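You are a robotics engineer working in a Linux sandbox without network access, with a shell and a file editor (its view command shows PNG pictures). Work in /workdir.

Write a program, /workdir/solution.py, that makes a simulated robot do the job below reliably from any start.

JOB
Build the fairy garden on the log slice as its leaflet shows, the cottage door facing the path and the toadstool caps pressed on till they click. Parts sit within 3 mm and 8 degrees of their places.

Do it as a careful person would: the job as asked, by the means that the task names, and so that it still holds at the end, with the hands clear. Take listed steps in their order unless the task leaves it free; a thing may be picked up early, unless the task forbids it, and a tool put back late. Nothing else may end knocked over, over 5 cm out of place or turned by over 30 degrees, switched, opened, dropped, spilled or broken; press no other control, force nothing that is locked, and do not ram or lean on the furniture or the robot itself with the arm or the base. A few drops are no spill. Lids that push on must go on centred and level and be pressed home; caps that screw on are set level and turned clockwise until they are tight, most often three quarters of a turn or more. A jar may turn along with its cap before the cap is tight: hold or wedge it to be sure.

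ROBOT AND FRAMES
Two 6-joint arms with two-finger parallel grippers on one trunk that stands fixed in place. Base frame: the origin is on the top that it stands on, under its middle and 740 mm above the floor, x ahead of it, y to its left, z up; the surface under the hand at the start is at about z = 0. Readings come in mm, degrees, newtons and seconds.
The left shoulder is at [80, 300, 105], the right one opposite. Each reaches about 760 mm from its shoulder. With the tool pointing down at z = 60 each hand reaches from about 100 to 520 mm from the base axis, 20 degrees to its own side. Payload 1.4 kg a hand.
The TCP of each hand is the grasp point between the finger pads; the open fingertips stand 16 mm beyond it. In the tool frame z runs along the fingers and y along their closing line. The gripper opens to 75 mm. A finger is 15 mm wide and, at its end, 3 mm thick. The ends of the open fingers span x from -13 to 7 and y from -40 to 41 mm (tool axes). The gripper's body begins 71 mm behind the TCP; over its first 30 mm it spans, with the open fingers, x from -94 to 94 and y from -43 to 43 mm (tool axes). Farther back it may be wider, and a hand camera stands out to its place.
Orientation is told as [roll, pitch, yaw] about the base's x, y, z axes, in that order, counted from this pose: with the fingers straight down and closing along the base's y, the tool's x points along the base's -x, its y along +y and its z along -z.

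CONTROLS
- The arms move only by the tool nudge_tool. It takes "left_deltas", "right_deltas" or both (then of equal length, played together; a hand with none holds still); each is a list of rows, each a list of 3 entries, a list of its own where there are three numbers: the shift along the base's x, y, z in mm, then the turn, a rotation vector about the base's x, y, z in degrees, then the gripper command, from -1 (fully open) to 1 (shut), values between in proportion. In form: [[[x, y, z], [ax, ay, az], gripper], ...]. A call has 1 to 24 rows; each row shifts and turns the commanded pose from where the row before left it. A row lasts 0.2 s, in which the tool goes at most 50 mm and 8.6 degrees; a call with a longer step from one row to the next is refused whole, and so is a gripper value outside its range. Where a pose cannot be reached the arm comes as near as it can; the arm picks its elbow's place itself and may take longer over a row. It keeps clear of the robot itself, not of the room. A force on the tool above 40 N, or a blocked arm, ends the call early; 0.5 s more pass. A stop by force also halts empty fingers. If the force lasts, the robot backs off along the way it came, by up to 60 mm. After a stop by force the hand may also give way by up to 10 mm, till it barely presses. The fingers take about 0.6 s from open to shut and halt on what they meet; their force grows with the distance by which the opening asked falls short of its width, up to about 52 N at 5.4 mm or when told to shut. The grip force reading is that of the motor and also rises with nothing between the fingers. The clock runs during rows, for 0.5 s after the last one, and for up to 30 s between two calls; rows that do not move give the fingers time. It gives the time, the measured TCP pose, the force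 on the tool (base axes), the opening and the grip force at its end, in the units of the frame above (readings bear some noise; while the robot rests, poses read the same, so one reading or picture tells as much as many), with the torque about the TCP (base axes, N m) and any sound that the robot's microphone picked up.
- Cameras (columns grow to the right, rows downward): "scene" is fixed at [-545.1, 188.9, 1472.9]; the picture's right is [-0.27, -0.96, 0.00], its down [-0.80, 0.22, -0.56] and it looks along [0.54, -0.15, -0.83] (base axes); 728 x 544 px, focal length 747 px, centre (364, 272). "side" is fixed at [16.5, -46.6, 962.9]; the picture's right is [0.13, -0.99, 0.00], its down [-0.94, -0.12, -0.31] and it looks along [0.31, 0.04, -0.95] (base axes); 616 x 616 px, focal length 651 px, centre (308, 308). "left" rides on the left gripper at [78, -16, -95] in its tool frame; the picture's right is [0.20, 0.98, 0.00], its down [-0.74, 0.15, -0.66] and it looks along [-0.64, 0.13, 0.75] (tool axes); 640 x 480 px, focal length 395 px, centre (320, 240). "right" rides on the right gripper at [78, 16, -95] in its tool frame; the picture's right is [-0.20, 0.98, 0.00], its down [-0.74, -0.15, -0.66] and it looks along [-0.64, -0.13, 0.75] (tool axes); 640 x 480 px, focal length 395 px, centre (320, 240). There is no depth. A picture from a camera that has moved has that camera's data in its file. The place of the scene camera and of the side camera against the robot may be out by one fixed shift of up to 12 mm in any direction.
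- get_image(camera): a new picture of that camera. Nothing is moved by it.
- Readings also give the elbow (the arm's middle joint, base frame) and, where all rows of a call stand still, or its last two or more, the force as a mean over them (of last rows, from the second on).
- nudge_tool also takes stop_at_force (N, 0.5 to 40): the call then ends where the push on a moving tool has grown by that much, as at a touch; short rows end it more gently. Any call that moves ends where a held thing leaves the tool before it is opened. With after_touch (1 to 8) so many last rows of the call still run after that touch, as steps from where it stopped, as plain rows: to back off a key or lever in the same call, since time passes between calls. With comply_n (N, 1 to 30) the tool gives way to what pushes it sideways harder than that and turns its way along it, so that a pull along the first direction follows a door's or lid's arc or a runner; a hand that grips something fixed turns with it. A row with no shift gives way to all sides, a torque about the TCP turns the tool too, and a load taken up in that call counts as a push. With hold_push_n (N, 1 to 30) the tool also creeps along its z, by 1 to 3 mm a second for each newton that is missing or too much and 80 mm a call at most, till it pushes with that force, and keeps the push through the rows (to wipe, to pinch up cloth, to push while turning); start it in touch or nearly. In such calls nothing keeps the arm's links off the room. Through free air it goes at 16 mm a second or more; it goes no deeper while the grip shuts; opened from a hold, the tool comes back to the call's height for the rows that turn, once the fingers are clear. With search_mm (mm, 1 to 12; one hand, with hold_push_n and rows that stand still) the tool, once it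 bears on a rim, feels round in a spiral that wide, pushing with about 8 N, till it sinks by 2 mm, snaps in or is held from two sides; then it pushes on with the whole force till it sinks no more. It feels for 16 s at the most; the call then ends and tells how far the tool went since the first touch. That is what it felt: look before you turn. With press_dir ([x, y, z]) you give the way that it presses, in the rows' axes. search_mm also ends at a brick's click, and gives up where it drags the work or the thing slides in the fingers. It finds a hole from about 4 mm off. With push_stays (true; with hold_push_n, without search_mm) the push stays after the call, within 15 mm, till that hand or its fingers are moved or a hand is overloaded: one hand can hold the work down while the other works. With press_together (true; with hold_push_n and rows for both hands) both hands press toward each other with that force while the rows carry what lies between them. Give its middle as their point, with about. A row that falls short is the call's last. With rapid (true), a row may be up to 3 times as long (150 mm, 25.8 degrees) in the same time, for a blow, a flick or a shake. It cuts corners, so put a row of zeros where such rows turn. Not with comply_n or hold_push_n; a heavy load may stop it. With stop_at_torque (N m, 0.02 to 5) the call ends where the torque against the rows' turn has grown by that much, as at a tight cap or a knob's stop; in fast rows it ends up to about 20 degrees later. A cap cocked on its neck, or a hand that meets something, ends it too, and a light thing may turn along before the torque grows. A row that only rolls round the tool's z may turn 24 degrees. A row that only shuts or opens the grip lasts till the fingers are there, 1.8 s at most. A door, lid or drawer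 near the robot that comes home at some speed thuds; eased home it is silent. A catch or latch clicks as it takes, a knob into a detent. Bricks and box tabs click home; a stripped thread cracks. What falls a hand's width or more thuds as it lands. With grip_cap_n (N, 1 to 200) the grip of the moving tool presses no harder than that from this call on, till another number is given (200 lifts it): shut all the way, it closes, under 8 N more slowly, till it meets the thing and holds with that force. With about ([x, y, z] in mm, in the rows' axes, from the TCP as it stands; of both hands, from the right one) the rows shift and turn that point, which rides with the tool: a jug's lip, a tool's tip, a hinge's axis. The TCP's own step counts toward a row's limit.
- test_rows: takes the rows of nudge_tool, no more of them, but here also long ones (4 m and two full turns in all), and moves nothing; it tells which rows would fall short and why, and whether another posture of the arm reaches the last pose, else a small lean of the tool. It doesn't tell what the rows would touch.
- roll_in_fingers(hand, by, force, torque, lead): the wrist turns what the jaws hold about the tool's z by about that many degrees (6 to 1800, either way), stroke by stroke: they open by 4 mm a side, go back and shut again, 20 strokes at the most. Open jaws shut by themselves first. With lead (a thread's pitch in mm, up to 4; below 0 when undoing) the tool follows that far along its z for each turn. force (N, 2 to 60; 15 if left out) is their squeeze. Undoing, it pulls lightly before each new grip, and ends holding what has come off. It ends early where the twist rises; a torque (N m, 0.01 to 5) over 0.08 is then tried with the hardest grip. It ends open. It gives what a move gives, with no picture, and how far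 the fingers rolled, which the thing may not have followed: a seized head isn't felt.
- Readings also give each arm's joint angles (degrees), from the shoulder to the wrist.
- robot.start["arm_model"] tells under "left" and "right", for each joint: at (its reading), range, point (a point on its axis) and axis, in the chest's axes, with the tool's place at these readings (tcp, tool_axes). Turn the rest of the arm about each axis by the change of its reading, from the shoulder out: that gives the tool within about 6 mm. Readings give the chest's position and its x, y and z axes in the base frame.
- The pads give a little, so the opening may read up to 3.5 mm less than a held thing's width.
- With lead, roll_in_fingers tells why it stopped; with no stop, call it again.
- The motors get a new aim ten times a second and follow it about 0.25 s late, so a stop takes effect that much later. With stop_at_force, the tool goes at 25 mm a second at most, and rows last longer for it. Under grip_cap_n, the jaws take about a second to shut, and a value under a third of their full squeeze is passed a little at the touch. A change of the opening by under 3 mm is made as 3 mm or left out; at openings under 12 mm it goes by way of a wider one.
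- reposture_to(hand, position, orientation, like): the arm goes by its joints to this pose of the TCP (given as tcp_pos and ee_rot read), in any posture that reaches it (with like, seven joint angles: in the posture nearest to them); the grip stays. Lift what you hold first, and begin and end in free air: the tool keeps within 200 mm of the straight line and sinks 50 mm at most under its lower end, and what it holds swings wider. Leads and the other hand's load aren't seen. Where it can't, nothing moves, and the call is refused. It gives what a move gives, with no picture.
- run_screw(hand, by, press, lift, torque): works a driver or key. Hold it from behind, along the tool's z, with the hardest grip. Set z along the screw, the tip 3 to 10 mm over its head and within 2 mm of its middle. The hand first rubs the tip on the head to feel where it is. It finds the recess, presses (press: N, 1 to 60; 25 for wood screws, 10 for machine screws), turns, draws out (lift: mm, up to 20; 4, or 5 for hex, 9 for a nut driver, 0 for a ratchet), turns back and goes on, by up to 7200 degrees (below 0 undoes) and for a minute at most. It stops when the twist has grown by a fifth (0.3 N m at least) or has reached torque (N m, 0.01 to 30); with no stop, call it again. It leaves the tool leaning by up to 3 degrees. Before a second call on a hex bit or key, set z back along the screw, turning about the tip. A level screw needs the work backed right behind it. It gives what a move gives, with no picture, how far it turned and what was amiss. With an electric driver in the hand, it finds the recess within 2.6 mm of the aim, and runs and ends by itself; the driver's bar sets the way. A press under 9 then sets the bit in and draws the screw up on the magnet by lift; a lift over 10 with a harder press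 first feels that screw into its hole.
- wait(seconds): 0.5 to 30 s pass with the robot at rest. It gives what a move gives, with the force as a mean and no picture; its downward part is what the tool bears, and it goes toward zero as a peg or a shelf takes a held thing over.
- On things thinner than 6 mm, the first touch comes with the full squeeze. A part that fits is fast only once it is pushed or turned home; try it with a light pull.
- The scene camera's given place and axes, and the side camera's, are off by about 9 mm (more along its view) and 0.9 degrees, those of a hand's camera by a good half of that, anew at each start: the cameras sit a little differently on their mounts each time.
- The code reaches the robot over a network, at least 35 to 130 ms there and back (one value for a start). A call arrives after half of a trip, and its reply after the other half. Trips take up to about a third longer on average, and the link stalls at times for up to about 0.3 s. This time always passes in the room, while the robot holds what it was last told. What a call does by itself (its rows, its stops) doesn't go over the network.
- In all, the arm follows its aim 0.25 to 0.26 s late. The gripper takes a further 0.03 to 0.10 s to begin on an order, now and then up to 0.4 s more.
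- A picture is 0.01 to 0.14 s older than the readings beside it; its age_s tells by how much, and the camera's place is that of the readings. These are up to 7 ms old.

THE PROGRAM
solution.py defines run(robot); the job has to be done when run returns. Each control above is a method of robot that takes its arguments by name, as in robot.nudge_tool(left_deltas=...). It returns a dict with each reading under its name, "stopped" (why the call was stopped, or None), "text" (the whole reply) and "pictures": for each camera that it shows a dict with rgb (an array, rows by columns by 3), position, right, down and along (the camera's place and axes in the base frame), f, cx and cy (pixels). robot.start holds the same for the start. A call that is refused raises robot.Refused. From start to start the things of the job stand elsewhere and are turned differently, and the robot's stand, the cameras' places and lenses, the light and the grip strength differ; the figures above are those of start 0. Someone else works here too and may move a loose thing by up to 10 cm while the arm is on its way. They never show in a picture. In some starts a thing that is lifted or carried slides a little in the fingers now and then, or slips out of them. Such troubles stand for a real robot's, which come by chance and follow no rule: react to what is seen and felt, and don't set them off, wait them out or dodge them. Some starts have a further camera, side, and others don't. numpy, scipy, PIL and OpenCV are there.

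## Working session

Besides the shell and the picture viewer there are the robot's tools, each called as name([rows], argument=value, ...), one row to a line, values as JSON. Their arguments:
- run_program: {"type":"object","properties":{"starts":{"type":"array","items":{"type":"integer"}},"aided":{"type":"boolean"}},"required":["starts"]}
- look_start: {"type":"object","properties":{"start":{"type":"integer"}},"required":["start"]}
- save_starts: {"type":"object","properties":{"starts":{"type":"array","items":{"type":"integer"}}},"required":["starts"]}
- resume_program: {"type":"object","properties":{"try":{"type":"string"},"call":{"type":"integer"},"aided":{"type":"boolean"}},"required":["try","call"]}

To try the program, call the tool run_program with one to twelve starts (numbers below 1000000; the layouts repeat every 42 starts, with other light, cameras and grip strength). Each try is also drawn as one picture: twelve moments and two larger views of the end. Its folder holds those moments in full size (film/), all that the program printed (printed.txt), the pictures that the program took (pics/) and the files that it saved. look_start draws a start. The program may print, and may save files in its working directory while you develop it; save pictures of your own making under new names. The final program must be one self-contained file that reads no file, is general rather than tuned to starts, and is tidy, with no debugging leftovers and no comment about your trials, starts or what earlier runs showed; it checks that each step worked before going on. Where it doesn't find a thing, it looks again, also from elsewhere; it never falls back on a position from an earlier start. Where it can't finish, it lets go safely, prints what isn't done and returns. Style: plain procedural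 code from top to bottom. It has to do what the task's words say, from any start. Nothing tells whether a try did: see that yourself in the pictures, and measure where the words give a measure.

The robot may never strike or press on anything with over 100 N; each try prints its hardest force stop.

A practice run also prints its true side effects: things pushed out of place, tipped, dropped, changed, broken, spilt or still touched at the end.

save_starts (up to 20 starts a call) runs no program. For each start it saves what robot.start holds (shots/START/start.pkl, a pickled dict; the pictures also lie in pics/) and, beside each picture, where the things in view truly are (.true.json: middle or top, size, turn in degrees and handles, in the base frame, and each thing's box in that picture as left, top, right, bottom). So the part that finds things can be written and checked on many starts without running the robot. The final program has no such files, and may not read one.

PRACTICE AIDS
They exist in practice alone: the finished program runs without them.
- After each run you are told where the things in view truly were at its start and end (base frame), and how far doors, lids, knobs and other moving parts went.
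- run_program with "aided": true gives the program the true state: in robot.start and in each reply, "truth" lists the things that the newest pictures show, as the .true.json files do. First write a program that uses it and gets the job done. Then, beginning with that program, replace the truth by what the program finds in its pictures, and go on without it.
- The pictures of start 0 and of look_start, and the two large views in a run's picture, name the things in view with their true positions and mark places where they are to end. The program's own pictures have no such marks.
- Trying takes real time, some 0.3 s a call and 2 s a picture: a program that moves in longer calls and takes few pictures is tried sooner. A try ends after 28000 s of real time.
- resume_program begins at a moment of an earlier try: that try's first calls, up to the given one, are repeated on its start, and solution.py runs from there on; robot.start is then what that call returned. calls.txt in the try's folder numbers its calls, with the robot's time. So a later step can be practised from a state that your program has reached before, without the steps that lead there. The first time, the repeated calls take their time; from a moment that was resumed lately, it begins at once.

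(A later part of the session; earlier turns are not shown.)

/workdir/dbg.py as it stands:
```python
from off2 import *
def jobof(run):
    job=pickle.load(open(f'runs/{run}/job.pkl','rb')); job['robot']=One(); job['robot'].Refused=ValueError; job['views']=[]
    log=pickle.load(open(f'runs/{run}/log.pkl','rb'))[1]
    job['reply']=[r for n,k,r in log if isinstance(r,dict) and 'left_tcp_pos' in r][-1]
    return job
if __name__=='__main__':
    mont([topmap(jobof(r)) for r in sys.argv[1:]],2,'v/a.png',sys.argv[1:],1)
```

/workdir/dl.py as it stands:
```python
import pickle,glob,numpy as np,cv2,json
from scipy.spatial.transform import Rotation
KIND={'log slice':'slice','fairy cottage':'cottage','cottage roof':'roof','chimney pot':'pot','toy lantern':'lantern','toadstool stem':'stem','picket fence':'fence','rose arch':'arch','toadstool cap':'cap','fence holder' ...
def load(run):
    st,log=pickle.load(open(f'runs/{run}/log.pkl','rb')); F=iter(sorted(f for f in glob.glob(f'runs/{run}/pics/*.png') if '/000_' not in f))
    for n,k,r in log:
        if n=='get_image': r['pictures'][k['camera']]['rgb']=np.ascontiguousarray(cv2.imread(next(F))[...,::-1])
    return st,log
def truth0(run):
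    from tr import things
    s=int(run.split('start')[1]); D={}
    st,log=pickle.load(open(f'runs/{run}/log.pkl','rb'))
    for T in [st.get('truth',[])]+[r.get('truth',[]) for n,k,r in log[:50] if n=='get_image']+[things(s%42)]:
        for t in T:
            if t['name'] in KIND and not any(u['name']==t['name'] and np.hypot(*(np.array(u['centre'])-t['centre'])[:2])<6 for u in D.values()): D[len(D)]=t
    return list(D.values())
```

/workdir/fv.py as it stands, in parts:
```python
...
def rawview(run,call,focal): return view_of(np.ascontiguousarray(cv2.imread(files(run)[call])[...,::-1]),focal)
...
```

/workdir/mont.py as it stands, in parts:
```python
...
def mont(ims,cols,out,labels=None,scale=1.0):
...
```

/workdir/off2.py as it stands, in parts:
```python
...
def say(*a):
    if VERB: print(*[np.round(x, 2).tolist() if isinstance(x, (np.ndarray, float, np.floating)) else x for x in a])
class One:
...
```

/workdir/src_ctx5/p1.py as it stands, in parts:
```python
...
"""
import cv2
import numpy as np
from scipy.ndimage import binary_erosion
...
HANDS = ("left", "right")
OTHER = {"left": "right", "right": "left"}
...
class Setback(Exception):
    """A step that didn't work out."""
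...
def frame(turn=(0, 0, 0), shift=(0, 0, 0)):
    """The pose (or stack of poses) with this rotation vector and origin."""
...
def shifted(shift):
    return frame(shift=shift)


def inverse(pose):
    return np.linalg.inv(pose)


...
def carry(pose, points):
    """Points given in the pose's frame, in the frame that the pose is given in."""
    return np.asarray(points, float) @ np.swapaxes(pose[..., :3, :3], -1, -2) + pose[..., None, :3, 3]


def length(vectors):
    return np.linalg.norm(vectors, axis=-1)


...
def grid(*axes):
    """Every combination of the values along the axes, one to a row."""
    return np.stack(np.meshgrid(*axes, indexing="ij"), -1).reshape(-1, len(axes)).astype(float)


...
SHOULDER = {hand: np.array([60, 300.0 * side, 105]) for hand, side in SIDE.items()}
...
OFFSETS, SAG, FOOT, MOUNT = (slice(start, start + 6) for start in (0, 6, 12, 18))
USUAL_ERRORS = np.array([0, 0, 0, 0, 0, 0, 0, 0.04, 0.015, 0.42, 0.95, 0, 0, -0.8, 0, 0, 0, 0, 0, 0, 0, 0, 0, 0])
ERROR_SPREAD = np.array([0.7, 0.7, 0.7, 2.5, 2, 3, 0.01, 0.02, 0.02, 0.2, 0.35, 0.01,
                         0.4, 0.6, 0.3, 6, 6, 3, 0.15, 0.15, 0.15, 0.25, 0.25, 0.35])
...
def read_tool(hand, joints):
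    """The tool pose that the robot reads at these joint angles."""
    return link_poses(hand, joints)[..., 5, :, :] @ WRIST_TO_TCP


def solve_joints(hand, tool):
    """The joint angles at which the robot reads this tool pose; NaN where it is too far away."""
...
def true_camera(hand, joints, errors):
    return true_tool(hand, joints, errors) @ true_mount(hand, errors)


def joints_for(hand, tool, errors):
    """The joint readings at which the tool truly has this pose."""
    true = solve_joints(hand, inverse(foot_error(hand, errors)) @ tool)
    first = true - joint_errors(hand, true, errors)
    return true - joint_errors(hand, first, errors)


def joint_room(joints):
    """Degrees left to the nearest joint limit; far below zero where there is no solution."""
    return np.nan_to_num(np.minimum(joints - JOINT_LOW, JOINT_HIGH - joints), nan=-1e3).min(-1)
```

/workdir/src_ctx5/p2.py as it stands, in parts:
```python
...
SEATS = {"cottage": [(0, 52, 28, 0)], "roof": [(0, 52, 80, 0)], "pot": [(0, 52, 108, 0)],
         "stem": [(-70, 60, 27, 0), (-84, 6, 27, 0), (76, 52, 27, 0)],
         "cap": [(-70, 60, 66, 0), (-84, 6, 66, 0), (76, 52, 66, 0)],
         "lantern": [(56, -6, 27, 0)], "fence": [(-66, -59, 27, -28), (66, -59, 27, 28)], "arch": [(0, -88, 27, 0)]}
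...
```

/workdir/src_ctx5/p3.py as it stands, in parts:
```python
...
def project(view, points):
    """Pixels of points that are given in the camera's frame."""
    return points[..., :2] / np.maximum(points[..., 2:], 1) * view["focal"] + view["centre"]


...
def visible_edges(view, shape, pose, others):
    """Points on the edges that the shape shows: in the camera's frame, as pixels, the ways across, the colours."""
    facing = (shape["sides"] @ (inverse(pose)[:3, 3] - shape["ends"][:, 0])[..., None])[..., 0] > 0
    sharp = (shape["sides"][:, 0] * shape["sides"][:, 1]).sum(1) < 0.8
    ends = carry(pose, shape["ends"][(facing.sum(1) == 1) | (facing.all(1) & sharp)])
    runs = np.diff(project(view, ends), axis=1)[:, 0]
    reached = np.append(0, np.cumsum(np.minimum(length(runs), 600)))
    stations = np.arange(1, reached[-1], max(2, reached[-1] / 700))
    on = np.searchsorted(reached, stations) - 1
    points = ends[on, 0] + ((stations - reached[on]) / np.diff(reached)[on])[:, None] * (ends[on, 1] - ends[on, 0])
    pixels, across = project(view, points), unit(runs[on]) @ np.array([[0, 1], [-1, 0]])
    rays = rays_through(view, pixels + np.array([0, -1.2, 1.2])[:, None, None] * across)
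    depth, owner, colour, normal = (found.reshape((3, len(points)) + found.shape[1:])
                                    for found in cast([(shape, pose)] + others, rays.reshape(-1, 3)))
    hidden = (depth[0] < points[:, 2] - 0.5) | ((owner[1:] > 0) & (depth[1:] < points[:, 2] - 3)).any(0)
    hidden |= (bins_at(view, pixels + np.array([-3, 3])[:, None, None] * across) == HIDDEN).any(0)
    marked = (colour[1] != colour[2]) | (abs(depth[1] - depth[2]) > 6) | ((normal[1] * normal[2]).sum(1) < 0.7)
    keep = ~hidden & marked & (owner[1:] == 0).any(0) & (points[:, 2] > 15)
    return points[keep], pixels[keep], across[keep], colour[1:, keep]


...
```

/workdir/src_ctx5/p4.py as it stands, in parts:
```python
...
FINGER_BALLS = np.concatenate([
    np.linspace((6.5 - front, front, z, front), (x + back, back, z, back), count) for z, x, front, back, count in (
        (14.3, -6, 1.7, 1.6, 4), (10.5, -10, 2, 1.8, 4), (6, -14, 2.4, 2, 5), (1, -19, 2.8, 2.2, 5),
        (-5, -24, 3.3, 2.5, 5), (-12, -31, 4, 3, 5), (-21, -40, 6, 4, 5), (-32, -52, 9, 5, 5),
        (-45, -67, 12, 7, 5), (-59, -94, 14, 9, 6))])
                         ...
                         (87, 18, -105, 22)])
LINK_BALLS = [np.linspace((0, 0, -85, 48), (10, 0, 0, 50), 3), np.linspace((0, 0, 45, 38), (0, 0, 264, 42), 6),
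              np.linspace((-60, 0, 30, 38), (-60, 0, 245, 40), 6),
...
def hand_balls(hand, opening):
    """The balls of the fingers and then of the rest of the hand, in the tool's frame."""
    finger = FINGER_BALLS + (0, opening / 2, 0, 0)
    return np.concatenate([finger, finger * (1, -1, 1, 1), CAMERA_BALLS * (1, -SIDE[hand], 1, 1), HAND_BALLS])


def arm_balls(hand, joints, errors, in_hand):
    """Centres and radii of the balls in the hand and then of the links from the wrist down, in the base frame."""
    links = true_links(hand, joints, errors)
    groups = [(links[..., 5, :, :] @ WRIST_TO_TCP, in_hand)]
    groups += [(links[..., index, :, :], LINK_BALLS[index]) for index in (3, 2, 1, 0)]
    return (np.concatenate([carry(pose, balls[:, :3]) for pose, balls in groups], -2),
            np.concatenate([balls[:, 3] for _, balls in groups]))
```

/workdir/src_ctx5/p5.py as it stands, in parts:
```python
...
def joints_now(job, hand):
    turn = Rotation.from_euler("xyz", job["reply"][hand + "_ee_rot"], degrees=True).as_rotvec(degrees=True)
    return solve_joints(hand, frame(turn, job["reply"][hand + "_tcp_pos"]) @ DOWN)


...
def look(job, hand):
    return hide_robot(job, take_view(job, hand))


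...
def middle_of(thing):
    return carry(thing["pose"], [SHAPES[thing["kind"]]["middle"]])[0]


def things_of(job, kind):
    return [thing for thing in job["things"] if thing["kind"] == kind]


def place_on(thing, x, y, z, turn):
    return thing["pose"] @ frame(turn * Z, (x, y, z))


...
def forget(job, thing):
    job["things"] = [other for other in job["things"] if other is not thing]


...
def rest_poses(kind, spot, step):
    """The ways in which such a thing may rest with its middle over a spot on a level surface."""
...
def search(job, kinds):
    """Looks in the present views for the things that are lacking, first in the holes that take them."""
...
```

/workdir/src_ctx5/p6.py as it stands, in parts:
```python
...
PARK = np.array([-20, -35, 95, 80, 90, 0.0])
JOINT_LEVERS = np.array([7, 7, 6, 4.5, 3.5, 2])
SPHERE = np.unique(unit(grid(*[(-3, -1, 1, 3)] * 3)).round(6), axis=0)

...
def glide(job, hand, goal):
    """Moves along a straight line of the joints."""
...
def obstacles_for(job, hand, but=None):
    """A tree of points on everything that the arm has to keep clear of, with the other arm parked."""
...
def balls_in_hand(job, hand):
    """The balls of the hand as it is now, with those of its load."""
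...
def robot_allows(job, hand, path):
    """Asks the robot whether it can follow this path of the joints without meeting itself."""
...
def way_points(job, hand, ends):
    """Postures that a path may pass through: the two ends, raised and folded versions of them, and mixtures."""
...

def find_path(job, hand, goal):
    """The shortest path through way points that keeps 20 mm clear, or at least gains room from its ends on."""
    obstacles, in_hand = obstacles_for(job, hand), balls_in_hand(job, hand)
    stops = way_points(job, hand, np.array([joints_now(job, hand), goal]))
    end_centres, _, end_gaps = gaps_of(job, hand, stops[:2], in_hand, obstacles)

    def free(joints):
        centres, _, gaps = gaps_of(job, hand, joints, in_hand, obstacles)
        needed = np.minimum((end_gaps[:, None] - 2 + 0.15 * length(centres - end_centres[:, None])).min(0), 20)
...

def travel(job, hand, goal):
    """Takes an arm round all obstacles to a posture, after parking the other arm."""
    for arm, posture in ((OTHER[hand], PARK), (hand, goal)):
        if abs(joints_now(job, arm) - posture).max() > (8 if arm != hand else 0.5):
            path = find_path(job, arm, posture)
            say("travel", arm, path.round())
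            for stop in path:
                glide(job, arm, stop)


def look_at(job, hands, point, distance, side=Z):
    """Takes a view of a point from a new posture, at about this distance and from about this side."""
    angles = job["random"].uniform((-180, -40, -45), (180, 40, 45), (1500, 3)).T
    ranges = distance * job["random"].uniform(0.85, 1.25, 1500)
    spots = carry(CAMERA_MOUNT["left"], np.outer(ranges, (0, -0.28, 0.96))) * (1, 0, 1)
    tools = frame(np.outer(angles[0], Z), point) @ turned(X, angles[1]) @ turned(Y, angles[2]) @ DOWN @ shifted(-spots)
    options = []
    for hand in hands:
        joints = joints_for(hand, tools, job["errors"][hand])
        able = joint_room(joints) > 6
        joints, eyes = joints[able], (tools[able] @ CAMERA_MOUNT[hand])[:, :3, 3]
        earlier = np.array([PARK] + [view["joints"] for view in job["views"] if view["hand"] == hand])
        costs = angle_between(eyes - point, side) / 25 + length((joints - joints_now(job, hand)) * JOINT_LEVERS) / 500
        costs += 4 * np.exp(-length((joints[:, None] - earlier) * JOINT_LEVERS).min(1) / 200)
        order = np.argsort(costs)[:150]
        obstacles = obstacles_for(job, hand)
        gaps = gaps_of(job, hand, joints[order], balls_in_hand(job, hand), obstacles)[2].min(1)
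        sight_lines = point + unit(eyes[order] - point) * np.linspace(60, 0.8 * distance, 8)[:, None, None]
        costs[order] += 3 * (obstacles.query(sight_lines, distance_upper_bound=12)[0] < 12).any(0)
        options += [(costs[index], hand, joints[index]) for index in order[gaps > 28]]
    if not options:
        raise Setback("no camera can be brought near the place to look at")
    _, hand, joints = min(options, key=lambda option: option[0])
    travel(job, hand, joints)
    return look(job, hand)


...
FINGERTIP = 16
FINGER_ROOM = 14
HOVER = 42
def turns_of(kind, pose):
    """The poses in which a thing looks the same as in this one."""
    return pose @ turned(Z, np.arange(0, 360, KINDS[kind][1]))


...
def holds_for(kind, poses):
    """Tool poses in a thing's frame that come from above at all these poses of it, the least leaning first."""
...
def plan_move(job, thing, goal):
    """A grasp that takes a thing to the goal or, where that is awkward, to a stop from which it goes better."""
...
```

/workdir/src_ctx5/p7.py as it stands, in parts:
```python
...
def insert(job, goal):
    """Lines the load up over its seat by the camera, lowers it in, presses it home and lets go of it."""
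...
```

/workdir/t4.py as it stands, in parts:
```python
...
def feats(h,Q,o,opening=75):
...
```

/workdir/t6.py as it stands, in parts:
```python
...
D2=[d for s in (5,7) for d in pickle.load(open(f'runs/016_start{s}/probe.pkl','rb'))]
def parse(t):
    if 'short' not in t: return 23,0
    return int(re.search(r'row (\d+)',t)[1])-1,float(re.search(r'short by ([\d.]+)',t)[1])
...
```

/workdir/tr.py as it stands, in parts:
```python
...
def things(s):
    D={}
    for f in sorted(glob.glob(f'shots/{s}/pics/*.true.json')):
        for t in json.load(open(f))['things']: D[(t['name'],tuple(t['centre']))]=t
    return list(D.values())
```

```bash
cd /workdir && sed -n '225,304p' runs/015_start2/say.txt | cut -c1-200
```

```text
352 407s load stem 0.69 196 [0.0, -0.0, 0.0, -0.0, -0.0, -0.0] 14.6
352 407s observe slice 0.3 0.37 0.36 21 [0.1, 0.05, -0.03, 0.31, 1.25, 0.26]
352 407s line up [0.05, -0.27, -1.56] 0.55
353 408s lowered [0.06, 0.17, 0.65] [-1.0, -0.3, -0.6]
354 410s press 6.0 [-0.1, -0.7, 5.7] [-0.09, -0.03, -0.13] [-0.79, -0.69, -1.99] [-0.08, -0.09, 0.58, -0.53, 0.1, 0.02] [0.0, 1.65, 1.28, 1.33, 0.5, -0.05]
355 411s pressed [0.23, 0.49, 0.05] [1.0, -0.9, 0.0]
357 412s follow [0.6, 0.6, 0.61]
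357 412s load stem 0.6 170 [-0.0, -0.0, 0.0, 0.0, -0.0, -0.0] 14.6
357 412s observe slice 0.31 0.39 0.39 8 [-0.02, 0.01, 0.02, 0.47, 0.59, 0.65]
357 412s SETBACK the slice isn't where it was
359 414s travel right [[12.0, 6.0, 89.0, 78.0, 106.0, -98.0]]
363 420s travel right [[-24.0, 2.0, 101.0, 68.0, 68.0, 104.0]]
369 434s travel right [[-18.0, 20.0, 78.0, 81.0, 76.0, 56.0]]
372 438s stock slice 0.58 [(0.59, 0.73), (0.57, 0.38), (0.81, 0.37)]
372 438s stock fence holder 0.51 [(0.75, 0.33)]
372 438s stock arch 0.48 [(0.6, 0.6)]
372 438s stock fence 0.28 [(0.36, 0.56)]
372 438s stock roof 0.49 [(0.67, 0.43)]
372 438s ====== stem (76, 52, 27, 0)
373 438s travel right [[-4.0, 12.0, 95.0, 57.0, 100.0, 37.0]]
376 443s follow [0.56, 0.64, 0.64]
376 443s load stem 0.64 189 [-0.06, -0.31, 0.03, -0.04, -0.18, 0.02] 14.6
376 443s observe slice 0.0 0 0.3 0 None
376 443s SETBACK the slice isn't where it was
378 445s travel right [[22.0, 8.0, 92.0, 78.0, 118.0, -101.0]]
383 455s travel right [[-30.0, 3.0, 95.0, 75.0, 61.0, 90.0]]
389 469s travel right [[-32.0, -11.0, 120.0, 54.0, 58.0, 104.0]]
392 472s stock slice 0.52 [(0.55, 0.43), (0.55, 0.46), (0.59, 0.62)]
392 472s stock fence holder 0.5 [(0.74, 0.32)]
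392 472s stock arch 0.49 [(0.61, 0.6)]
392 472s stock roof 0.59 [(0.57, 0.42), (0.64, 0.34), (0.79, 0.39)]
392 472s stock stem 0.38 [(0.47, 0.54), (0.38, 0.45)]
392 472s ====== stem (76, 52, 27, 0)
393 472s travel right [[-5.0, 11.0, 97.0, 53.0, 90.0, 7.0]]
397 481s follow [0.66, 0.69, 0.7]
397 481s load stem 0.66 192 [-0.0, 0.0, 0.0, 0.0, -0.0, 0.0] 14.6
397 481s observe slice 0.0 0 0.33 0 None
397 481s SETBACK the slice isn't where it was
399 483s travel right [[14.0, 8.0, 90.0, 77.0, 108.0, -107.0]]
404 492s travel right [[-21.0, 16.0, 83.0, 80.0, 73.0, 85.0]]
410 505s travel right [[-36.0, -8.0, 118.0, 57.0, 54.0, 102.0]]
413 509s stock slice 0.53 [(0.55, 0.49), (0.6, 0.65), (0.57, 0.38)]
413 509s stock arch 0.46 [(0.6, 0.5)]
413 509s stock roof 0.45 [(0.47, 0.4), (0.6, 0.39)]
413 509s stock stem 0.46 [(0.5, 0.92), (0.51, 0.81)]
413 509s ====== stem (76, 52, 27, 0)
414 509s travel right [[-95.0, 34.0, 85.0, 67.0, 52.0, 67.0]]
417 515s follow [0.66, 0.72, 0.71]
417 515s load stem 0.72 192 [-0.19, -0.23, 0.07, 0.31, 0.13, -0.44] 14.6
423 523s observe stem 0.34 0.45 1.0 183 [0.05, -0.14, -1.91, -1.26, -0.64, -2.03]
423 523s ====== stem (76, 52, 27, 0)
423 523s plan [170.43, -684.1, 16.54] right 2.13 16 -16.25 True
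425 525s travel right [[-88.0, 26.0, 89.0, 61.0, 72.0, 78.0]]
429 530s observe stem 0.38 0.45 1.0 189 [0.11, 0.0, 0.28, 2.37, -0.68, -3.16]
432 533s observe stem 0.38 0.43 1.0 226 [0.05, 0.02, -0.0, 1.48, -0.46, -3.71]
434 536s gripped stem 16 14.8 [0.17, 0.08, 0.1, 0.36, -0.43, -0.16]
437 539s follow [0.28, 0.32, 0.36, 0.29, 0.33, 0.31, 0.24, 0.34, 0.4, 0.31, 0.21, 0.44, 0.42, 0.37, 0.28]
437 539s load stem 0.36 205 [0.04, 2.15, -0.04, 0.17, 0.24, -1.49] 14.8
439 539s travel right [[-74.0, 19.0, 90.0, 63.0, 64.0, 47.0], [-17.0, 13.0, 99.0, 59.0, 48.0, -77.0]]
444 552s follow [0.3, 0.35, 0.34, 0.33, 0.37, 0.4, 0.33, 0.4, 0.43, 0.41, 0.38, 0.38, 0.44, 0.38, 0.34]
444 552s load stem 0.3 207 [0.0, -0.0, -0.0, -0.0, -0.0, 0.0] 14.8
444 552s observe slice 0.45 0.56 0.37 158 [0.0, 0.26, -0.19, -0.08, 0.87, 0.94]
444 552s line up [0.23, -1.56, 28.04] 8.56
447 556s follow [0.29, 0.35, 0.32, 0.26, 0.33, 0.35, 0.28, 0.38, 0.41, 0.37, 0.3, 0.4, 0.41, 0.41, 0.3]
447 556s load stem 0.35 203 [0.05, 0.29, -0.04, -0.4, 0.02, 0.19] 14.8
447 556s observe slice 0.42 0.54 0.39 150 [0.27, 0.22, -0.07, 0.05, 0.86, 0.65]
447 556s line up [1.47, 0.21, 4.42] 2.0
450 558s follow [0.29, 0.34, 0.35, 0.24, 0.43, 0.31, 0.33, 0.42, 0.4, 0.44, 0.31, 0.44, 0.49, 0.43, 0.34]
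450 558s load stem 0.49 180 [1.58, 14.95, -1.64, -3.14, 0.77, 2.75] 14.8
450 558s observe slice 0.41 0.55 0.41 145 [0.1, -0.05, 0.05, 0.15, -0.85, 1.15]
450 558s line up [-1.82, -1.0, -2.3] 2.38
454 563s follow [0.49, 0.53, 0.54, 0.32, 0.54, 0.4, 0.44, 0.53, 0.71, 0.5, 0.46, 0.45, 0.78, 0.45, 0.43]
454 563s load stem 0.78 218 [-1.01, 19.37, 2.72, -4.71, -1.07, 5.52] 14.8
454 563s observe slice 0.23 0.68 0.46 153 [-0.09, 0.09, 0.1, 0.2, -0.39, 0.64]
454 563s line up [-3.67, -2.32, 0.8] 4.54
457 567s follow [0.71, 0.71, 0.73]
457 567s load stem 0.71 169 [-0.0, 0.0, 0.0, 0.0, -0.0, 0.0] 14.8
457 567s observe slice 0.0 0 0.45 0 None
457 567s SETBACK the slice isn't where it was
459 569s travel right [[-30.0, 1.0, 101.0, 69.0, 62.0, 92.0]]
```

```bash
cd /workdir && cat > ed.py <<'E'
def sub(f,a,b,n=1):
    s=open('src/'+f+'.py').read(); assert s.count(a)==n,(f,s.count(a),a[:60]); open('src/'+f+'.py','w').write(s.replace(a,b))
def func(f,name,new):
    import re
    s=open('src/'+f+'.py').read(); m=re.search(r'^def '+name+r'\(.*?\n(?=\n\n\S|\Z)',s,re.S|re.M); assert m,name
    open('src/'+f+'.py','w').write(s[:m.start()]+new.lstrip('\n')+s[m.end():])
E
python - <<'E'
from ed import *
sub('p3','''    runs = np.diff(project(view, ends), axis=1)[:, 0]
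''','''    places = project(view, ends) / view["centre"] - 1
    ends = ends[(places.min(1) < 1).all(1) & (places.max(1) > -1).all(1) & (ends[..., 2].min(1) > 15)]
    runs = np.diff(project(view, ends), axis=1)[:, 0]
''')
sub('p3','keep = ~hidden & marked & (owner[1:] == 0).any(0) & (points[:, 2] > 15)','keep = ~hidden & marked & (owner[1:] == 0).any(0)')
sub('p4','np.linspace((0, 0, -85, 48), (10, 0, 0, 50), 3)','np.linspace((0, 0, -85, 36), (10, 0, 0, 50), 3)')
func('p6','gaps_of','''
def gaps_to_feet(hand, joints, in_hand):
    """How far the balls in the hand stay, by the readings, from the zones that the robot bars round its arms' feet."""
    centres = carry(read_tool(hand, joints), in_hand[:, :3])
    x, y = centres[..., 0] - SHOULDER["left"][0], abs(centres[..., 1]) - SHOULDER["left"][1]
    gaps = [np.maximum(np.hypot(x, y * depth / width) - depth, centres[..., 2] - top) for depth, width, top in FOOT_ZONES]
    return np.min(gaps, 0) - np.minimum(in_hand[:, 3], 13)


def gaps_of(job, hand, joints, in_hand, obstacles):
    """The arm's balls, and how far each stays from the table, the obstacles and the lower arm, up to 45 mm."""
    centres, radii = arm_balls(hand, joints, job["errors"][hand], in_hand)
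    gaps = np.minimum(centres[..., 2] + 2 - radii, 45)
    for chosen in (radii < 15, radii >= 15):
        distances = obstacles.query(centres[..., chosen, :], distance_upper_bound=45 + radii[chosen].max())[0]
        gaps[..., chosen] = np.minimum(gaps[..., chosen], distances - radii[chosen])
    count = len(in_hand)
    own = (length(centres[..., :count, None, :] - centres[..., None, -9:, :]) - radii[-9:]).min(-1) - radii[:count]
    gaps[..., :count] = np.min([gaps[..., :count], own, gaps_to_feet(hand, joints, in_hand)], 0)
    return centres[..., :-3, :], radii[:-3], gaps[..., :-3]
''')
sub('p6','''SPHERE =''','''FOOT_ZONES = ((54, 116, 57), (57, 57, 140))
SPHERE =''')
func('p6','find_path','''
def find_path(job, hand, goal, clearance):
    """The shortest path through way points that keeps so many mm clear, or at least gains room from its ends on."""
    obstacles, in_hand = obstacles_for(job, hand), balls_in_hand(job, hand)
    stops = way_points(job, hand, np.array([joints_now(job, hand), goal]))
    end_centres, _, end_gaps = gaps_of(job, hand, stops[:2], in_hand, obstacles)

    def free(joints):
        centres, _, gaps = gaps_of(job, hand, joints, in_hand, obstacles)
        needed = (end_gaps[:, None] - 2 + clearance / 130 * length(centres - end_centres[:, None])).min(0)
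        floor = min(end_centres[..., 2].min() - 3, 80)
        return (gaps > np.minimum(needed, clearance)).all(1) & (centres[..., 2].min(1) > floor)

    @functools.cache
    def leg_free(first, second):
        line = np.linspace(stops[first], stops[second], int(spans[first, second] / 12) + 4)
        return free(line[2::4]).all() and free(line).all()

    stops = stops[free(stops)]
    spans = length((stops[:, None] - stops) * JOINT_LEVERS)
    costs = spans + 250
    for _ in range(200):
        before = dijkstra(costs, indices=0, return_predecessors=True)[1]
        route = [1]
        while route[0] > 0:
            route.insert(0, before[route[0]])
        if route[0] < 0:
            return None
        legs = list(zip(route, route[1:]))
        blocked = next((leg for leg in legs if not leg_free(*leg)), None) or next(
            (leg for count, leg in enumerate(legs, 2) if not robot_allows(job, hand, stops[route[:count]])), None)
        if not blocked:
            return stops[route[1:]]
        costs[blocked] = costs[blocked[::-1]] = np.inf
    return None
''')
func('p6','travel','''
def travel(job, hand, goal):
    """Takes an arm round all obstacles to a posture, after parking the other arm."""
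    for arm, posture in ((OTHER[hand], PARK), (hand, goal)):
        if abs(joints_now(job, arm) - posture).max() > (8 if arm != hand else 0.5):
            paths = (find_path(job, arm, posture, clearance) for clearance in (20, 14, 9, 5))
            path = next((path for path in paths if path is not None), None)
            if path is None:
                raise Setback(f"the {arm} arm found no free way")
            say("travel", arm, path.round())
            for stop in path:
                glide(job, arm, stop)
''')
sub('p1','import cv2\n','import functools\n\nimport cv2\n')
sub('p6','''    if not options:
        raise Setback("no camera can be brought near the place to look at")
    _, hand, joints = min(options, key=lambda option: option[0])
    travel(job, hand, joints)
    return look(job, hand)
''','''    if options:
        _, hand, joints = min(options, key=lambda option: option[0])
        travel(job, hand, joints)
        look(job, hand)
''')
sub('p6','''about this distance and from about this side."""''','''about this distance and from about this side, if it can."""''')
E
cat > mock2.py <<'E'
"""Planner mock from the truth with random arm errors: mock2.py seed layouts..."""
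from off2 import *
from tr import things
import off2
f=lambda p:'%s%d:%.1f'%(p['hand'][0],np.degrees(np.arcsin(-p['tool'][2,0])),p['cost']) if p['cost']<1e3 else 'INF'
def truthjob(s,seed):
    rng=np.random.default_rng(1000*seed+s); R=One(); R.Refused=ValueError; g=np.r_[rng.normal(0,8,2),0]
    job=R.job=dict(robot=R,errors={h:USUAL_ERRORS+ERROR_SPREAD*rng.normal(0,1,24)*(np.arange(24)//3!=5) for h in HANDS},views=[],things=[],load=None,shunned={h:[] for h in HANDS},random=rng,clutter=np.zeros((0,3)))
    for t in things(s):
        if t['name'] not in KIND: continue
        k=KIND[t['name']]; c=np.array(t['centre'])+g
        if t['tilt']>45: P=rest_poses(k,c*(1,1,0),15); P=[p for p in P if abs(p[2,2])<.3]; P=P[rng.integers(len(P))]
        else:
            P=frame(t['yaw']*Z,c*(1,1,0)); P[2,3]={'lantern':9.5,'fence':9,'arch':9}.get(k,9.5*(k=='pot' and c[2]>22))
        job['things'].append({'kind':k,'pose':P})
    job['bare cells']=grid(range(100,520,10),range(-600,500,10),[0])
    return job
if __name__=='__main__':
  for s in map(int,sys.argv[2:] or range(42)):
    job=truthjob(s,int(sys.argv[1])); sl=things_of(job,'slice')[0]; out=[]; t0=time.time()
    for kind in SEATS:
        loose=things_of(job,kind)
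        for seat in SEATS[kind]:
            goal=place_on(sl,*seat)
            if not loose: continue
            t=loose.pop(0); t1=time.time(); o=''; at=middle_of(t).round()[:2]
            try:
                for i in range(3):
                    p=plan_move(job,t,goal); o+=' '+f(p)
                    if p['goal'] is goal: break
                    t['pose']=p['goal']; o+=' >'
            except Setback as e: o+=' FAIL'
            if 'F' in o or max(float(x.split(':')[1]) for x in o.split() if ':' in x)>4: out.append(kind[:4]+str(at)+o)
            forget(job,t); job['things'].append({'kind':kind,'pose':goal})
    if out: print(s,'%.0fs'%(time.time()-t0),' | '.join(out),flush=True)
E
cat tr.py | head -20; (python mock2.py 0 $(seq 0 20) & python mock2.py 0 $(seq 21 41); wait)
```

```text
import json,glob,numpy as np
def things(s):
    D={}
    for f in sorted(glob.glob(f'shots/{s}/pics/*.true.json')):
        for t in json.load(open(f))['things']: D[(t['name'],tuple(t['centre']))]=t
    return list(D.values())
21 4s cott[176. 301.] l-14:4.2
22 11s stem[190.  54.] r8:1.9 > r41:6.5
1 10s roof[ 32. 155.] FAIL
24 8s pot[349. 412.] l35:5.3 | stem[744. 271.] FAIL | cap[724. 375.] FAIL
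4 12s cott[  36. -124.] r47:4.4 | stem[161. 373.] FAIL
27 13s pot[327.  86.] l44:8.2 > r20:0.9
8 8s stem[123. 324.] FAIL
33 5s stem[224. 387.] l-29:4.1
12 8s stem[124. 271.] FAIL
14 10s roof[ 52. 133.] l-29:5.8 > l8:1.3
37 11s stem[212. 224.] FAIL
38 13s stem[322. 307.] l8:4.5 > r-32:6.3
15 17s cott[ 146. -281.] FAIL
16 6s cap[156. 293.] l-20:4.6
17 6s pot[697. 459.] FAIL | cap[773. 426.] FAIL
41 9s cap[130. 270.] l-20:5.4 | arch[ 597. -208.] r62:6.6
19 21s stem[123. 241.] FAIL | stem[187. 227.] r26:3.0 > l41:6.2 | cap[ 54. 171.] FAIL
```

```bash
cd /workdir && cat > t3.py <<'E'
from mock2 import *
def diag(job,t,room_=FINGER_ROOM):
    k=t['kind']
    for hand in HANDS:
        ob=obstacles_for(job,hand,t); R=[]
        for cost,hold,width in holds_for(k,(t['pose'],)):
            tools=turns_of(k,t['pose'])@hold
            joints = joints_for(hand, shifted(np.outer((0, 14, HOVER), Z))[:, None] @ tools, job["errors"][hand])
            room = joint_room(joints).min(0)
            able = np.flatnonzero((room > 3) & (abs(tools[:, 2, 1]) < 0.12) & (np.ptp(joints, axis=0).max(1) < 35))
            if len(able):
                ih = hand_balls(hand, min(width + room_, 75))
                c, radii, gaps = gaps_of(job, hand, joints[:, able], ih, ob)
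                margins = np.pad(2 + 0.045 * np.hypot(ih[:, 0], ih[:, 2] - FINGERTIP), (0, len(radii) - len(ih)), constant_values=12)
                r=gaps/margins; b=r.min((0,2)).argmax(); h,i=np.unravel_index(r[:,b].argmin(),r[:,b].shape)
                d,n=ob.query(c[h,b,i]); g=gaps[h,b,i]
                why='obst%s'%ob.data[n].round() if abs(d-radii[i]-g)<.01 else 'table' if abs(c[h,b,i,2]+2-radii[i]-g)<.01 else 'zone' if i<len(ih) and abs(gaps_to_feet(hand,joints[h,able[b]],ih)[i]-g)<.01 else 'own'
                R.append((r[h,b,i],'%s lean %.0f w%d ratio %s ball %s %s q%s'%(hand[0],np.degrees(np.arcsin(-tools[able[b]][2,0])),width,r[:,b].min(1).round(1),ih[i].round() if i<len(ih) else i-len(ih),why,joints[0,able[b]].round().astype(int))))
        for r,s in sorted(R)[::-1][:2]: print('    ',s)
if __name__=='__main__':
  for s,k,xy in ((1,'roof',(32,155)),(4,'stem',(161,373)),(8,'stem',(123,324)),(12,'stem',(124,271)),(15,'cottage',(146,-281)),(19,'stem',(123,241)),(19,'cap',(54,171)),(37,'stem',(212,224))):
    job=truthjob(s,0); t=min(things_of(job,k),key=lambda t:length(middle_of(t)[:2]-xy)); print(s,k,middle_of(t).round(),t['pose'][:3,2].round(1)); diag(job,t)
E
python t3.py
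```

```text
1 roof [ 32. 155.  19.] [0. 0. 1.]
     l lean -18 w54 ratio [0.6 0.7 0.7] ball [ 5. 36. 14.  2.] zone q[ 81   2 132  61  82  27]
     l lean -21 w54 ratio [0.5 0.5 0.5] ball [ 5. 36. 14.  2.] zone q[ 80   5 131  62  80  26]
     r lean 33 w66 ratio [1.  1.2 1. ] ball 2 obst[-32. 227. 270.] q[100  31  88  41 114  60]
     r lean 30 w66 ratio [1.5 1.  0.6] ball 2 obst[-32. 227. 270.] q[ 99  32  86  44 111  60]
4 stem [161. 373.   8.] [ 1.   0.3 -0.1]
     l lean -12 w16 ratio [-1.7 -1.1 -0.1] ball [-32.   0. -78.  16.] obst[219. 387.  84.] q[-29  -5 138  59  94 -12]
     l lean -21 w16 ratio [-1.7 -1.7  0.4] ball [-32.   0. -78.  16.] obst[231. 389.  79.] q[-28   4 133  64  95 -10]
8 stem [123. 324.  24.] [0. 0. 1.]
     l lean -60 w16 ratio [-3.3 -3.2 -3.1] ball [ -2. -24. -32.   9.] zone q[ 48  26 143  72 111 -14]
     l lean -63 w16 ratio [-3.4 -3.3 -2.9] ball [-85. -24. -59.   9.] table q[ 48  30 142  72 111 -13]
     r lean 51 w16 ratio [-1.8 -1.4 -1.3] ball [-4. 17. 14.  2.] zone q[ 76  60  43  32  54 -28]
     r lean 54 w16 ratio [-1.9 -1.1 -0.8] ball [-4. 17. 14.  2.] zone q[ 76  57  50  25  52 -27]
12 stem [124. 271.  24.] [0. 0. 1.]
     l lean 3 w16 ratio [-1.7 -1.7 -2.1] ball [ 5. 17. 14.  2.] zone q[ 19 -41 150  70  92  17]
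     l lean 6 w16 ratio [-2.  -1.9 -2.1] ball [ -2.  24. -32.   9.] zone q[ 20 -45 151  70  93  18]
     r lean -54 w16 ratio [-5.5 -5.5 -0.8] ball [  5. -17.  14.   2.] zone q[ 68  60  59  46  36 114]
     r lean -51 w16 ratio [-5.6 -5.6 -0.8] ball [  5. -17.  14.   2.] zone q[ 68  60  57  49  39 113]
15 cottage [ 146. -281.   30.] [0. 0. 1.]
     l lean -63 w44 ratio [-1.2 -1.2  0.8] ball [-80.  30. -78.  16.] obst[ 224. -189.   29.] q[ 65  67  45  47  31 106]
     l lean -60 w44 ratio [-1.4 -1.4  1.5] ball [-80.  30. -78.  16.] obst[ 224. -189.   34.] q[ 65  68  42  51  34 105]
     r lean 27 w44 ratio [-4.1 -2.9 -2.1] ball [ -8.  30. -78.  16.] zone q[ -1 -62 152  74  73 -30]
     r lean 24 w44 ratio [-4.4 -3.4 -2.1] ball [ 4. 32.  1.  3.] zone q[  4 -58 152  73  77 -26]
19 stem [123. 241.  24.] [0. 0. 1.]
     l lean -54 w16 ratio [-1.2 -1.2 -1.3] ball [ -6.  27. -45.  12.] own q[-30  18 145  72  65  20]
     l lean 6 w16 ratio [-1.4 -1.4 -0.5] ball [ 5. 17. 14.  2.] zone q[ 35 -39 150  67  90  21]
     r lean -66 w16 ratio [-4.2 -4.1 -0.5] ball [  5. -17.  14.   2.] zone q[ 66  61  68  40  22 108]
     r lean -27 w16 ratio [-4.2 -4.1  0.3] ball [  5. -17.  14.   2.] zone q[ 72  59  46  70  61 107]
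19 cap [ 54. 171.  10.] [0. 0. 1.]
     l lean -15 w32 ratio [-0.9 -0.5 -0.5] ball 2 obst[ 10.   8. 146.] q[ 94  -1 134  64  89  -2]
     l lean -18 w32 ratio [-1.1 -1.   0. ] ball 2 obst[ 10.   8. 146.] q[ 94   3 133  66  90  -1]
     r lean -15 w32 ratio [0.9 1.2 1. ] ball 6 obst[-44.  16. 266.] q[ 101   36   87   52  102 -114]
     r lean 42 w32 ratio [0.8 0.9 1.8] ball 7 obst[-35.   8. 258.] q[ 99  26 104  20 117  42]
37 stem [212. 224.   8.] [ 0.9 -0.5 -0.1]
     l lean 6 w16 ratio [-1.1 -1.2  0.7] ball [-46.  23. -45.   8.] obst[262. 221.  81.] q[ 28 -11 139  45  95   2]
     l lean 12 w16 ratio [-1.4 -1.3 -0. ] ball [  87.  -18. -105.   22.] own q[ 27 -18 144  41  94   1]
```

```bash
cd /workdir && cat > t8.py <<'E'
from fv import *
from dbg import jobof
ims=[];names=[]
for run in ('015_start12','015_start4','015_start8'):
    job=jobof(run); log=pickle.load(open(f'runs/{run}/log.pkl','rb'))[1]; V=[]
    for i,(n,k,r) in enumerate(log):
        if n=='get_image':
            h=k['camera']; q=joints_now(job,h); V.append((i+1,h,true_camera(h,q,job['errors'][h]),r['pictures'][h]['f']))
        elif isinstance(r,dict) and 'left_tcp_pos' in r: job['reply']=r
    G=grid(np.arange(160,-40,-.5),np.arange(430,170,-.5),[3])
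    def good(v,lo):
        P=carry(inverse(v[2]),G[::997]); u=P[:,:2]/P[:,2:]*v[3]+(320,240); return ((abs(u-(320,200))<(320,200)).all(1)&(P[:,2]>0)).mean()/length(v[2][:3,3]-(60,300,0))**.3
    for hand in HANDS:
        v=max((v for v in V if v[1]==hand),key=lambda v:good(v,0)); view=rawview(run,v[0],v[3])
        u=project(view,carry(inverse(v[2]),G)).reshape(400,520,2).astype(np.float32); im=cv2.remap(view['smooth'],u,None,cv2.INTER_LINEAR)
        im=np.uint8(255*(im/255.)**.6)
        F=job['errors']['left'][FOOT][3:5]; c=(int((130-F[1])*2),int((100-F[0])*2))
        cv2.drawMarker(im,c,(255,0,0),0,30); cv2.ellipse(im,(260,200),(232,108),0,0,360,(255,255,0))
        ims.append(im); names.append(run[9:]+hand)
mont(ims,2,'v/a.png',names,.8)
E
python t8.py && echo ok
```

```text
ok
```

View /workdir/v/a.png

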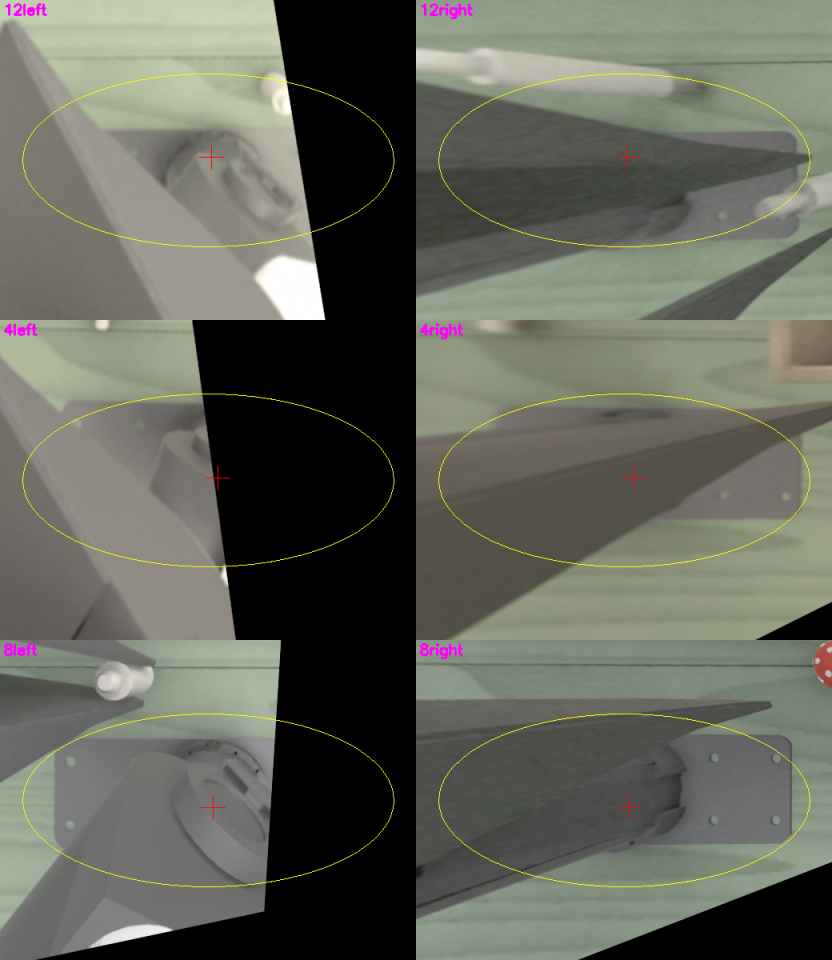

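```bash
cd /workdir && for r in 012_start3 013_start3 013_start45 015_start3; do echo $r $(grep -h " found" runs/$r/say.txt | head -1 | cut -c1-200); done; python - <<'E'
from dbg import *
for s in (0,1,2,3,4,6,7,8,9,10,11,12):
    run=f'015_start{s}'; job=jobof(run); st=pickle.load(open(f'runs/{run}/log.pkl','rb'))[0]
    T=[t for t in truth0(run) if t['name']=='log slice'][0]; sl=[t for t in job['landmarks'] if t['kind']=='slice'][0]
    job['reply']=st; q=np.array(st['left_joint angles'])[[0,1,3,4,5,6]]
    print(s,'d',(sl['pose'][:2,3]-T['centre'][:2]).round(0),'foot',job['errors']['left'][FOOT].round(1),job['errors']['right'][FOOT].round(1),'offs',job['errors']['left'][OFFSETS].round(1),job['errors']['right'][OFFSETS].round(1))
E
```

```text
012_start3
013_start3
013_start45
015_start3 82 116s found [('slice', [310.0, -256.0, 26.0]), ('fence holder', [354.0, -534.0, 10.0]), ('peg holder', [130.0, -32.0, 10.0]), ('cottage', [138.0, -377.0, 30.0]), ('roof', [105.0, -622.0, 19.0]), ('s
0 d [-12.  -8.] foot [-0.3 -1.4 -0.1 -1.3 -5.5 -0.3] [-0.1 -0.8 -0.   0.4 -2.6 -1.2] offs [ 0.7  0.3  0.5  0.7  1.  -0.2] [-0.1  0.4 -0.2  3.5  0.5 -3.5]
1 d [-5. -1.] foot [ 0.2 -1.  -0.1 -1.8 -1.8  2. ] [ 0.2 -1.4  0.   4.3 -1.2 -3.4] offs [ 0.5 -0.   0.2 -0.   1.4  0.3] [ 0.3  0.4 -0.2  2.2  1.3  3.1]
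2 d [-0. -5.] foot [-0.6 -0.7 -0.2 -3.9 -1.   2. ] [ 0.1 -0.7  0.1  1.8 -1.7 -2.4] offs [ 0.9  0.2  0.2 -1.5  1.3  2.4] [ 0.3 -0.2 -0.3  0.6  1.9  1.2]
3 d [ 6. -4.] foot [ -0.3  -1.   -0.1 -11.9   2.7   7.1] [ 0.  -1.2 -0.  13.7 -2.7  0.3] offs [ 0.3  0.7  0.7 -5.2 -0.3  6.3] [-0.1 -0.1  0.6  0.5 -0.5 -0.2]
4 d [  6. -10.] foot [ 0.  -1.2 -0.2  1.1 -6.4  0.9] [ 0.1 -0.5 -0.1  4.9 -0.9  0.4] offs [ 0.9 -0.1  0.5 -3.3  0.5 -1. ] [-0.4 -0.5  0.2  0.7  1.5 -3.1]
6 d [-7.  0.] foot [-0.2 -1.4  0.   1.3  3.  -3.5] [ 0.  -0.8  0.  -4.4  0.1 -1. ] offs [-0.1  0.3 -0.2  1.8 -0.4  3.8] [ 0.3 -0.1  0.1  0.1  1.2  2.4]
7 d [3. 4.] foot [-0.1 -0.6  0.1  7.7  0.2 -2.2] [-0.1 -0.8  0.1 -5.8  0.8  0.6] offs [-0.6 -0.4  0.3  1.9  0.1  1.9] [ 0.8 -0.  -0.1 -3.3 -0.  -2.3]
8 d [ 3. -2.] foot [-0.1 -0.5 -0.2 -4.6 -3.2 -0.4] [ 0.  -0.5 -0.1  9.1  0.4 -1.4] offs [ 0.8 -0.1 -0.5 -2.1  2.3 -0.2] [-0.6 -0.3 -0.2  1.6 -1.  -2.3]
9 d [-15.   2.] foot [ 0.1 -0.9 -0.  -4.1  3.4 -1.2] [-0.1 -0.6 -0.1 -0.9  0.3 -4.1] offs [ 0.3 -0.1  0.2  0.7 -1.5 -1.7] [-0.3 -0.3  0.   3.9 -0.1  1.9]
10 d [-9.  1.] foot [-0.1 -1.5 -0.   1.   1.1  0.1] [-0.1 -0.8  0.  -2.1 -0.8 -0.2] offs [0.2 0.5 0.4 1.2 0.5 0.9] [ 0.2 -0.3  0.2  1.1 -0.2  1.1]
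11 d [-12.   1.] foot [-0.2 -0.9 -0.1  6.2  3.1 -3.3] [-0.1 -1.4  0.  -4.5 -0.2 -1. ] offs [ 0.7  0.1  0.   3.5  0.7 -0.1] [ 0.1  0.5 -0.   0.7  0.1  1.7]
12 d [-13.   2.] foot [ 0.3 -1.   0.1  1.9 -2.1 -3.8] [ 0.  -0.9  0.1 -3.   0.6 -1.4] offs [-0.7  0.6 -0.2  4.9  0.2 -1.3] [ 0.6 -0.4  0.3  1.  -0.1 -1.6]
```

```bash
cd /workdir && cat > t9.py <<'E'
from t6 import *
import t4
B=[];Fr=[]
for h,Q,t,o,rl,g,own in D2:
    k,s=parse(t)
    if 12<=k<23:
        T=read_tool(h,Q[k]); T[2,3]+=s; B.append((h,solve_joints(h,T),o,rl))
    elif k<12 and k>0:
        d=length((read_tool(h,Q[k])-read_tool(h,Q[k-1]))[:3,3]); 
        if s<.9*d and s<25: B.append((h,Q[k]+(Q[k-1]-Q[k])*s/d,o,rl))
    elif k==23: Fr.append((h,Q[-1],o,rl))
for h,Q,t,o in D:
    k,s=parse(t); k=24 if 'short' not in t else k
    if 0<k<24:
        d=length((read_tool(h,Q[k])-read_tool(h,Q[k-1]))[:3,3])
        if s<d and s<25: B.append((h,Q[k]+(Q[k-1]-Q[k])*s/d,o,75))
    elif k==24: Fr.append((h,Q[-1],o,75))
pickle.dump((B,Fr),open('v/veto.pkl','wb')); print(len(B),len(Fr))
# hand geometry as points, seen from the own upper arm and turret
nf=2*len(FINGER_BALLS)
R=[]
for h,q,o,rl in B:
    ih=hand_balls(h,rl); F={k:v[0] for k,v in feats(h,q[None],o,rl).items()}
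    z=gaps_to_feet(h,q,ih); F['zone-f']=z[:nf].min(); F['zone-c']=z[nf:nf+5].min(); F['zone-h']=z[nf+5:].min()
    for k in list(F):
        if k.endswith(('ownfoot','ofoot')) and k.startswith(('fing','cam','hand')): del F[k]
    R.append(F)
K=list(R[0]); M=np.array([list(f.values()) for f in R]); off=np.zeros(len(K))
for it in range(6):
    j=(M-off).argmin(1)
    for i in range(len(K)):
        if (j==i).sum()>5: off[i]=np.median(M[j==i,i])
for i,k in enumerate(K):
    if (j==i).sum()>3: print('%16s'%k,(j==i).sum(),np.percentile(M[j==i,i],[0,5,25,50,75,95,100]).round())
E
python t9.py
```

```text
2023 1155
   fing-mastfoot 13 [-2. -2. -1.  1.  3.  9.  9.]
       fing-pole 88 [-7. -6. -3. -1.  4.  9. 13.]
       fing-oarm 48 [-4. -3. -0.  4.  7. 16. 34.]
    cam-ownupper 344 [-17. -14. -10.  -5.  -1.   2.   5.]
    cam-mastfoot 19 [-11.  -9.  -7.  -6.  -3.   2.   5.]
        cam-pole 75 [-21. -17. -14. -12. -10.  -6.  -4.]
       hand-pole 43 [-12.  -8.   2.   8.  11.  36.  40.]
       hand-oarm 5 [-16. -16. -16. -12. -12.  -4.  -2.]
      wrist-pole 8 [-15. -15. -13. -11.  -4.  -4.  -4.]
      wrist-oarm 27 [-16. -10.  -7.  -2.   4.   8.  26.]
       fore-pole 14 [-11.  -9.  -7.  -3.   8.  16.  16.]
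          zone-f 1046 [-16.  -6.  -1.   2.   3.  10.  20.]
          zone-c 199 [-15. -11.  -7.  -2.   1.   7.  16.]
          zone-h 92 [-6. -2.  2.  5.  8. 11. 16.]
```

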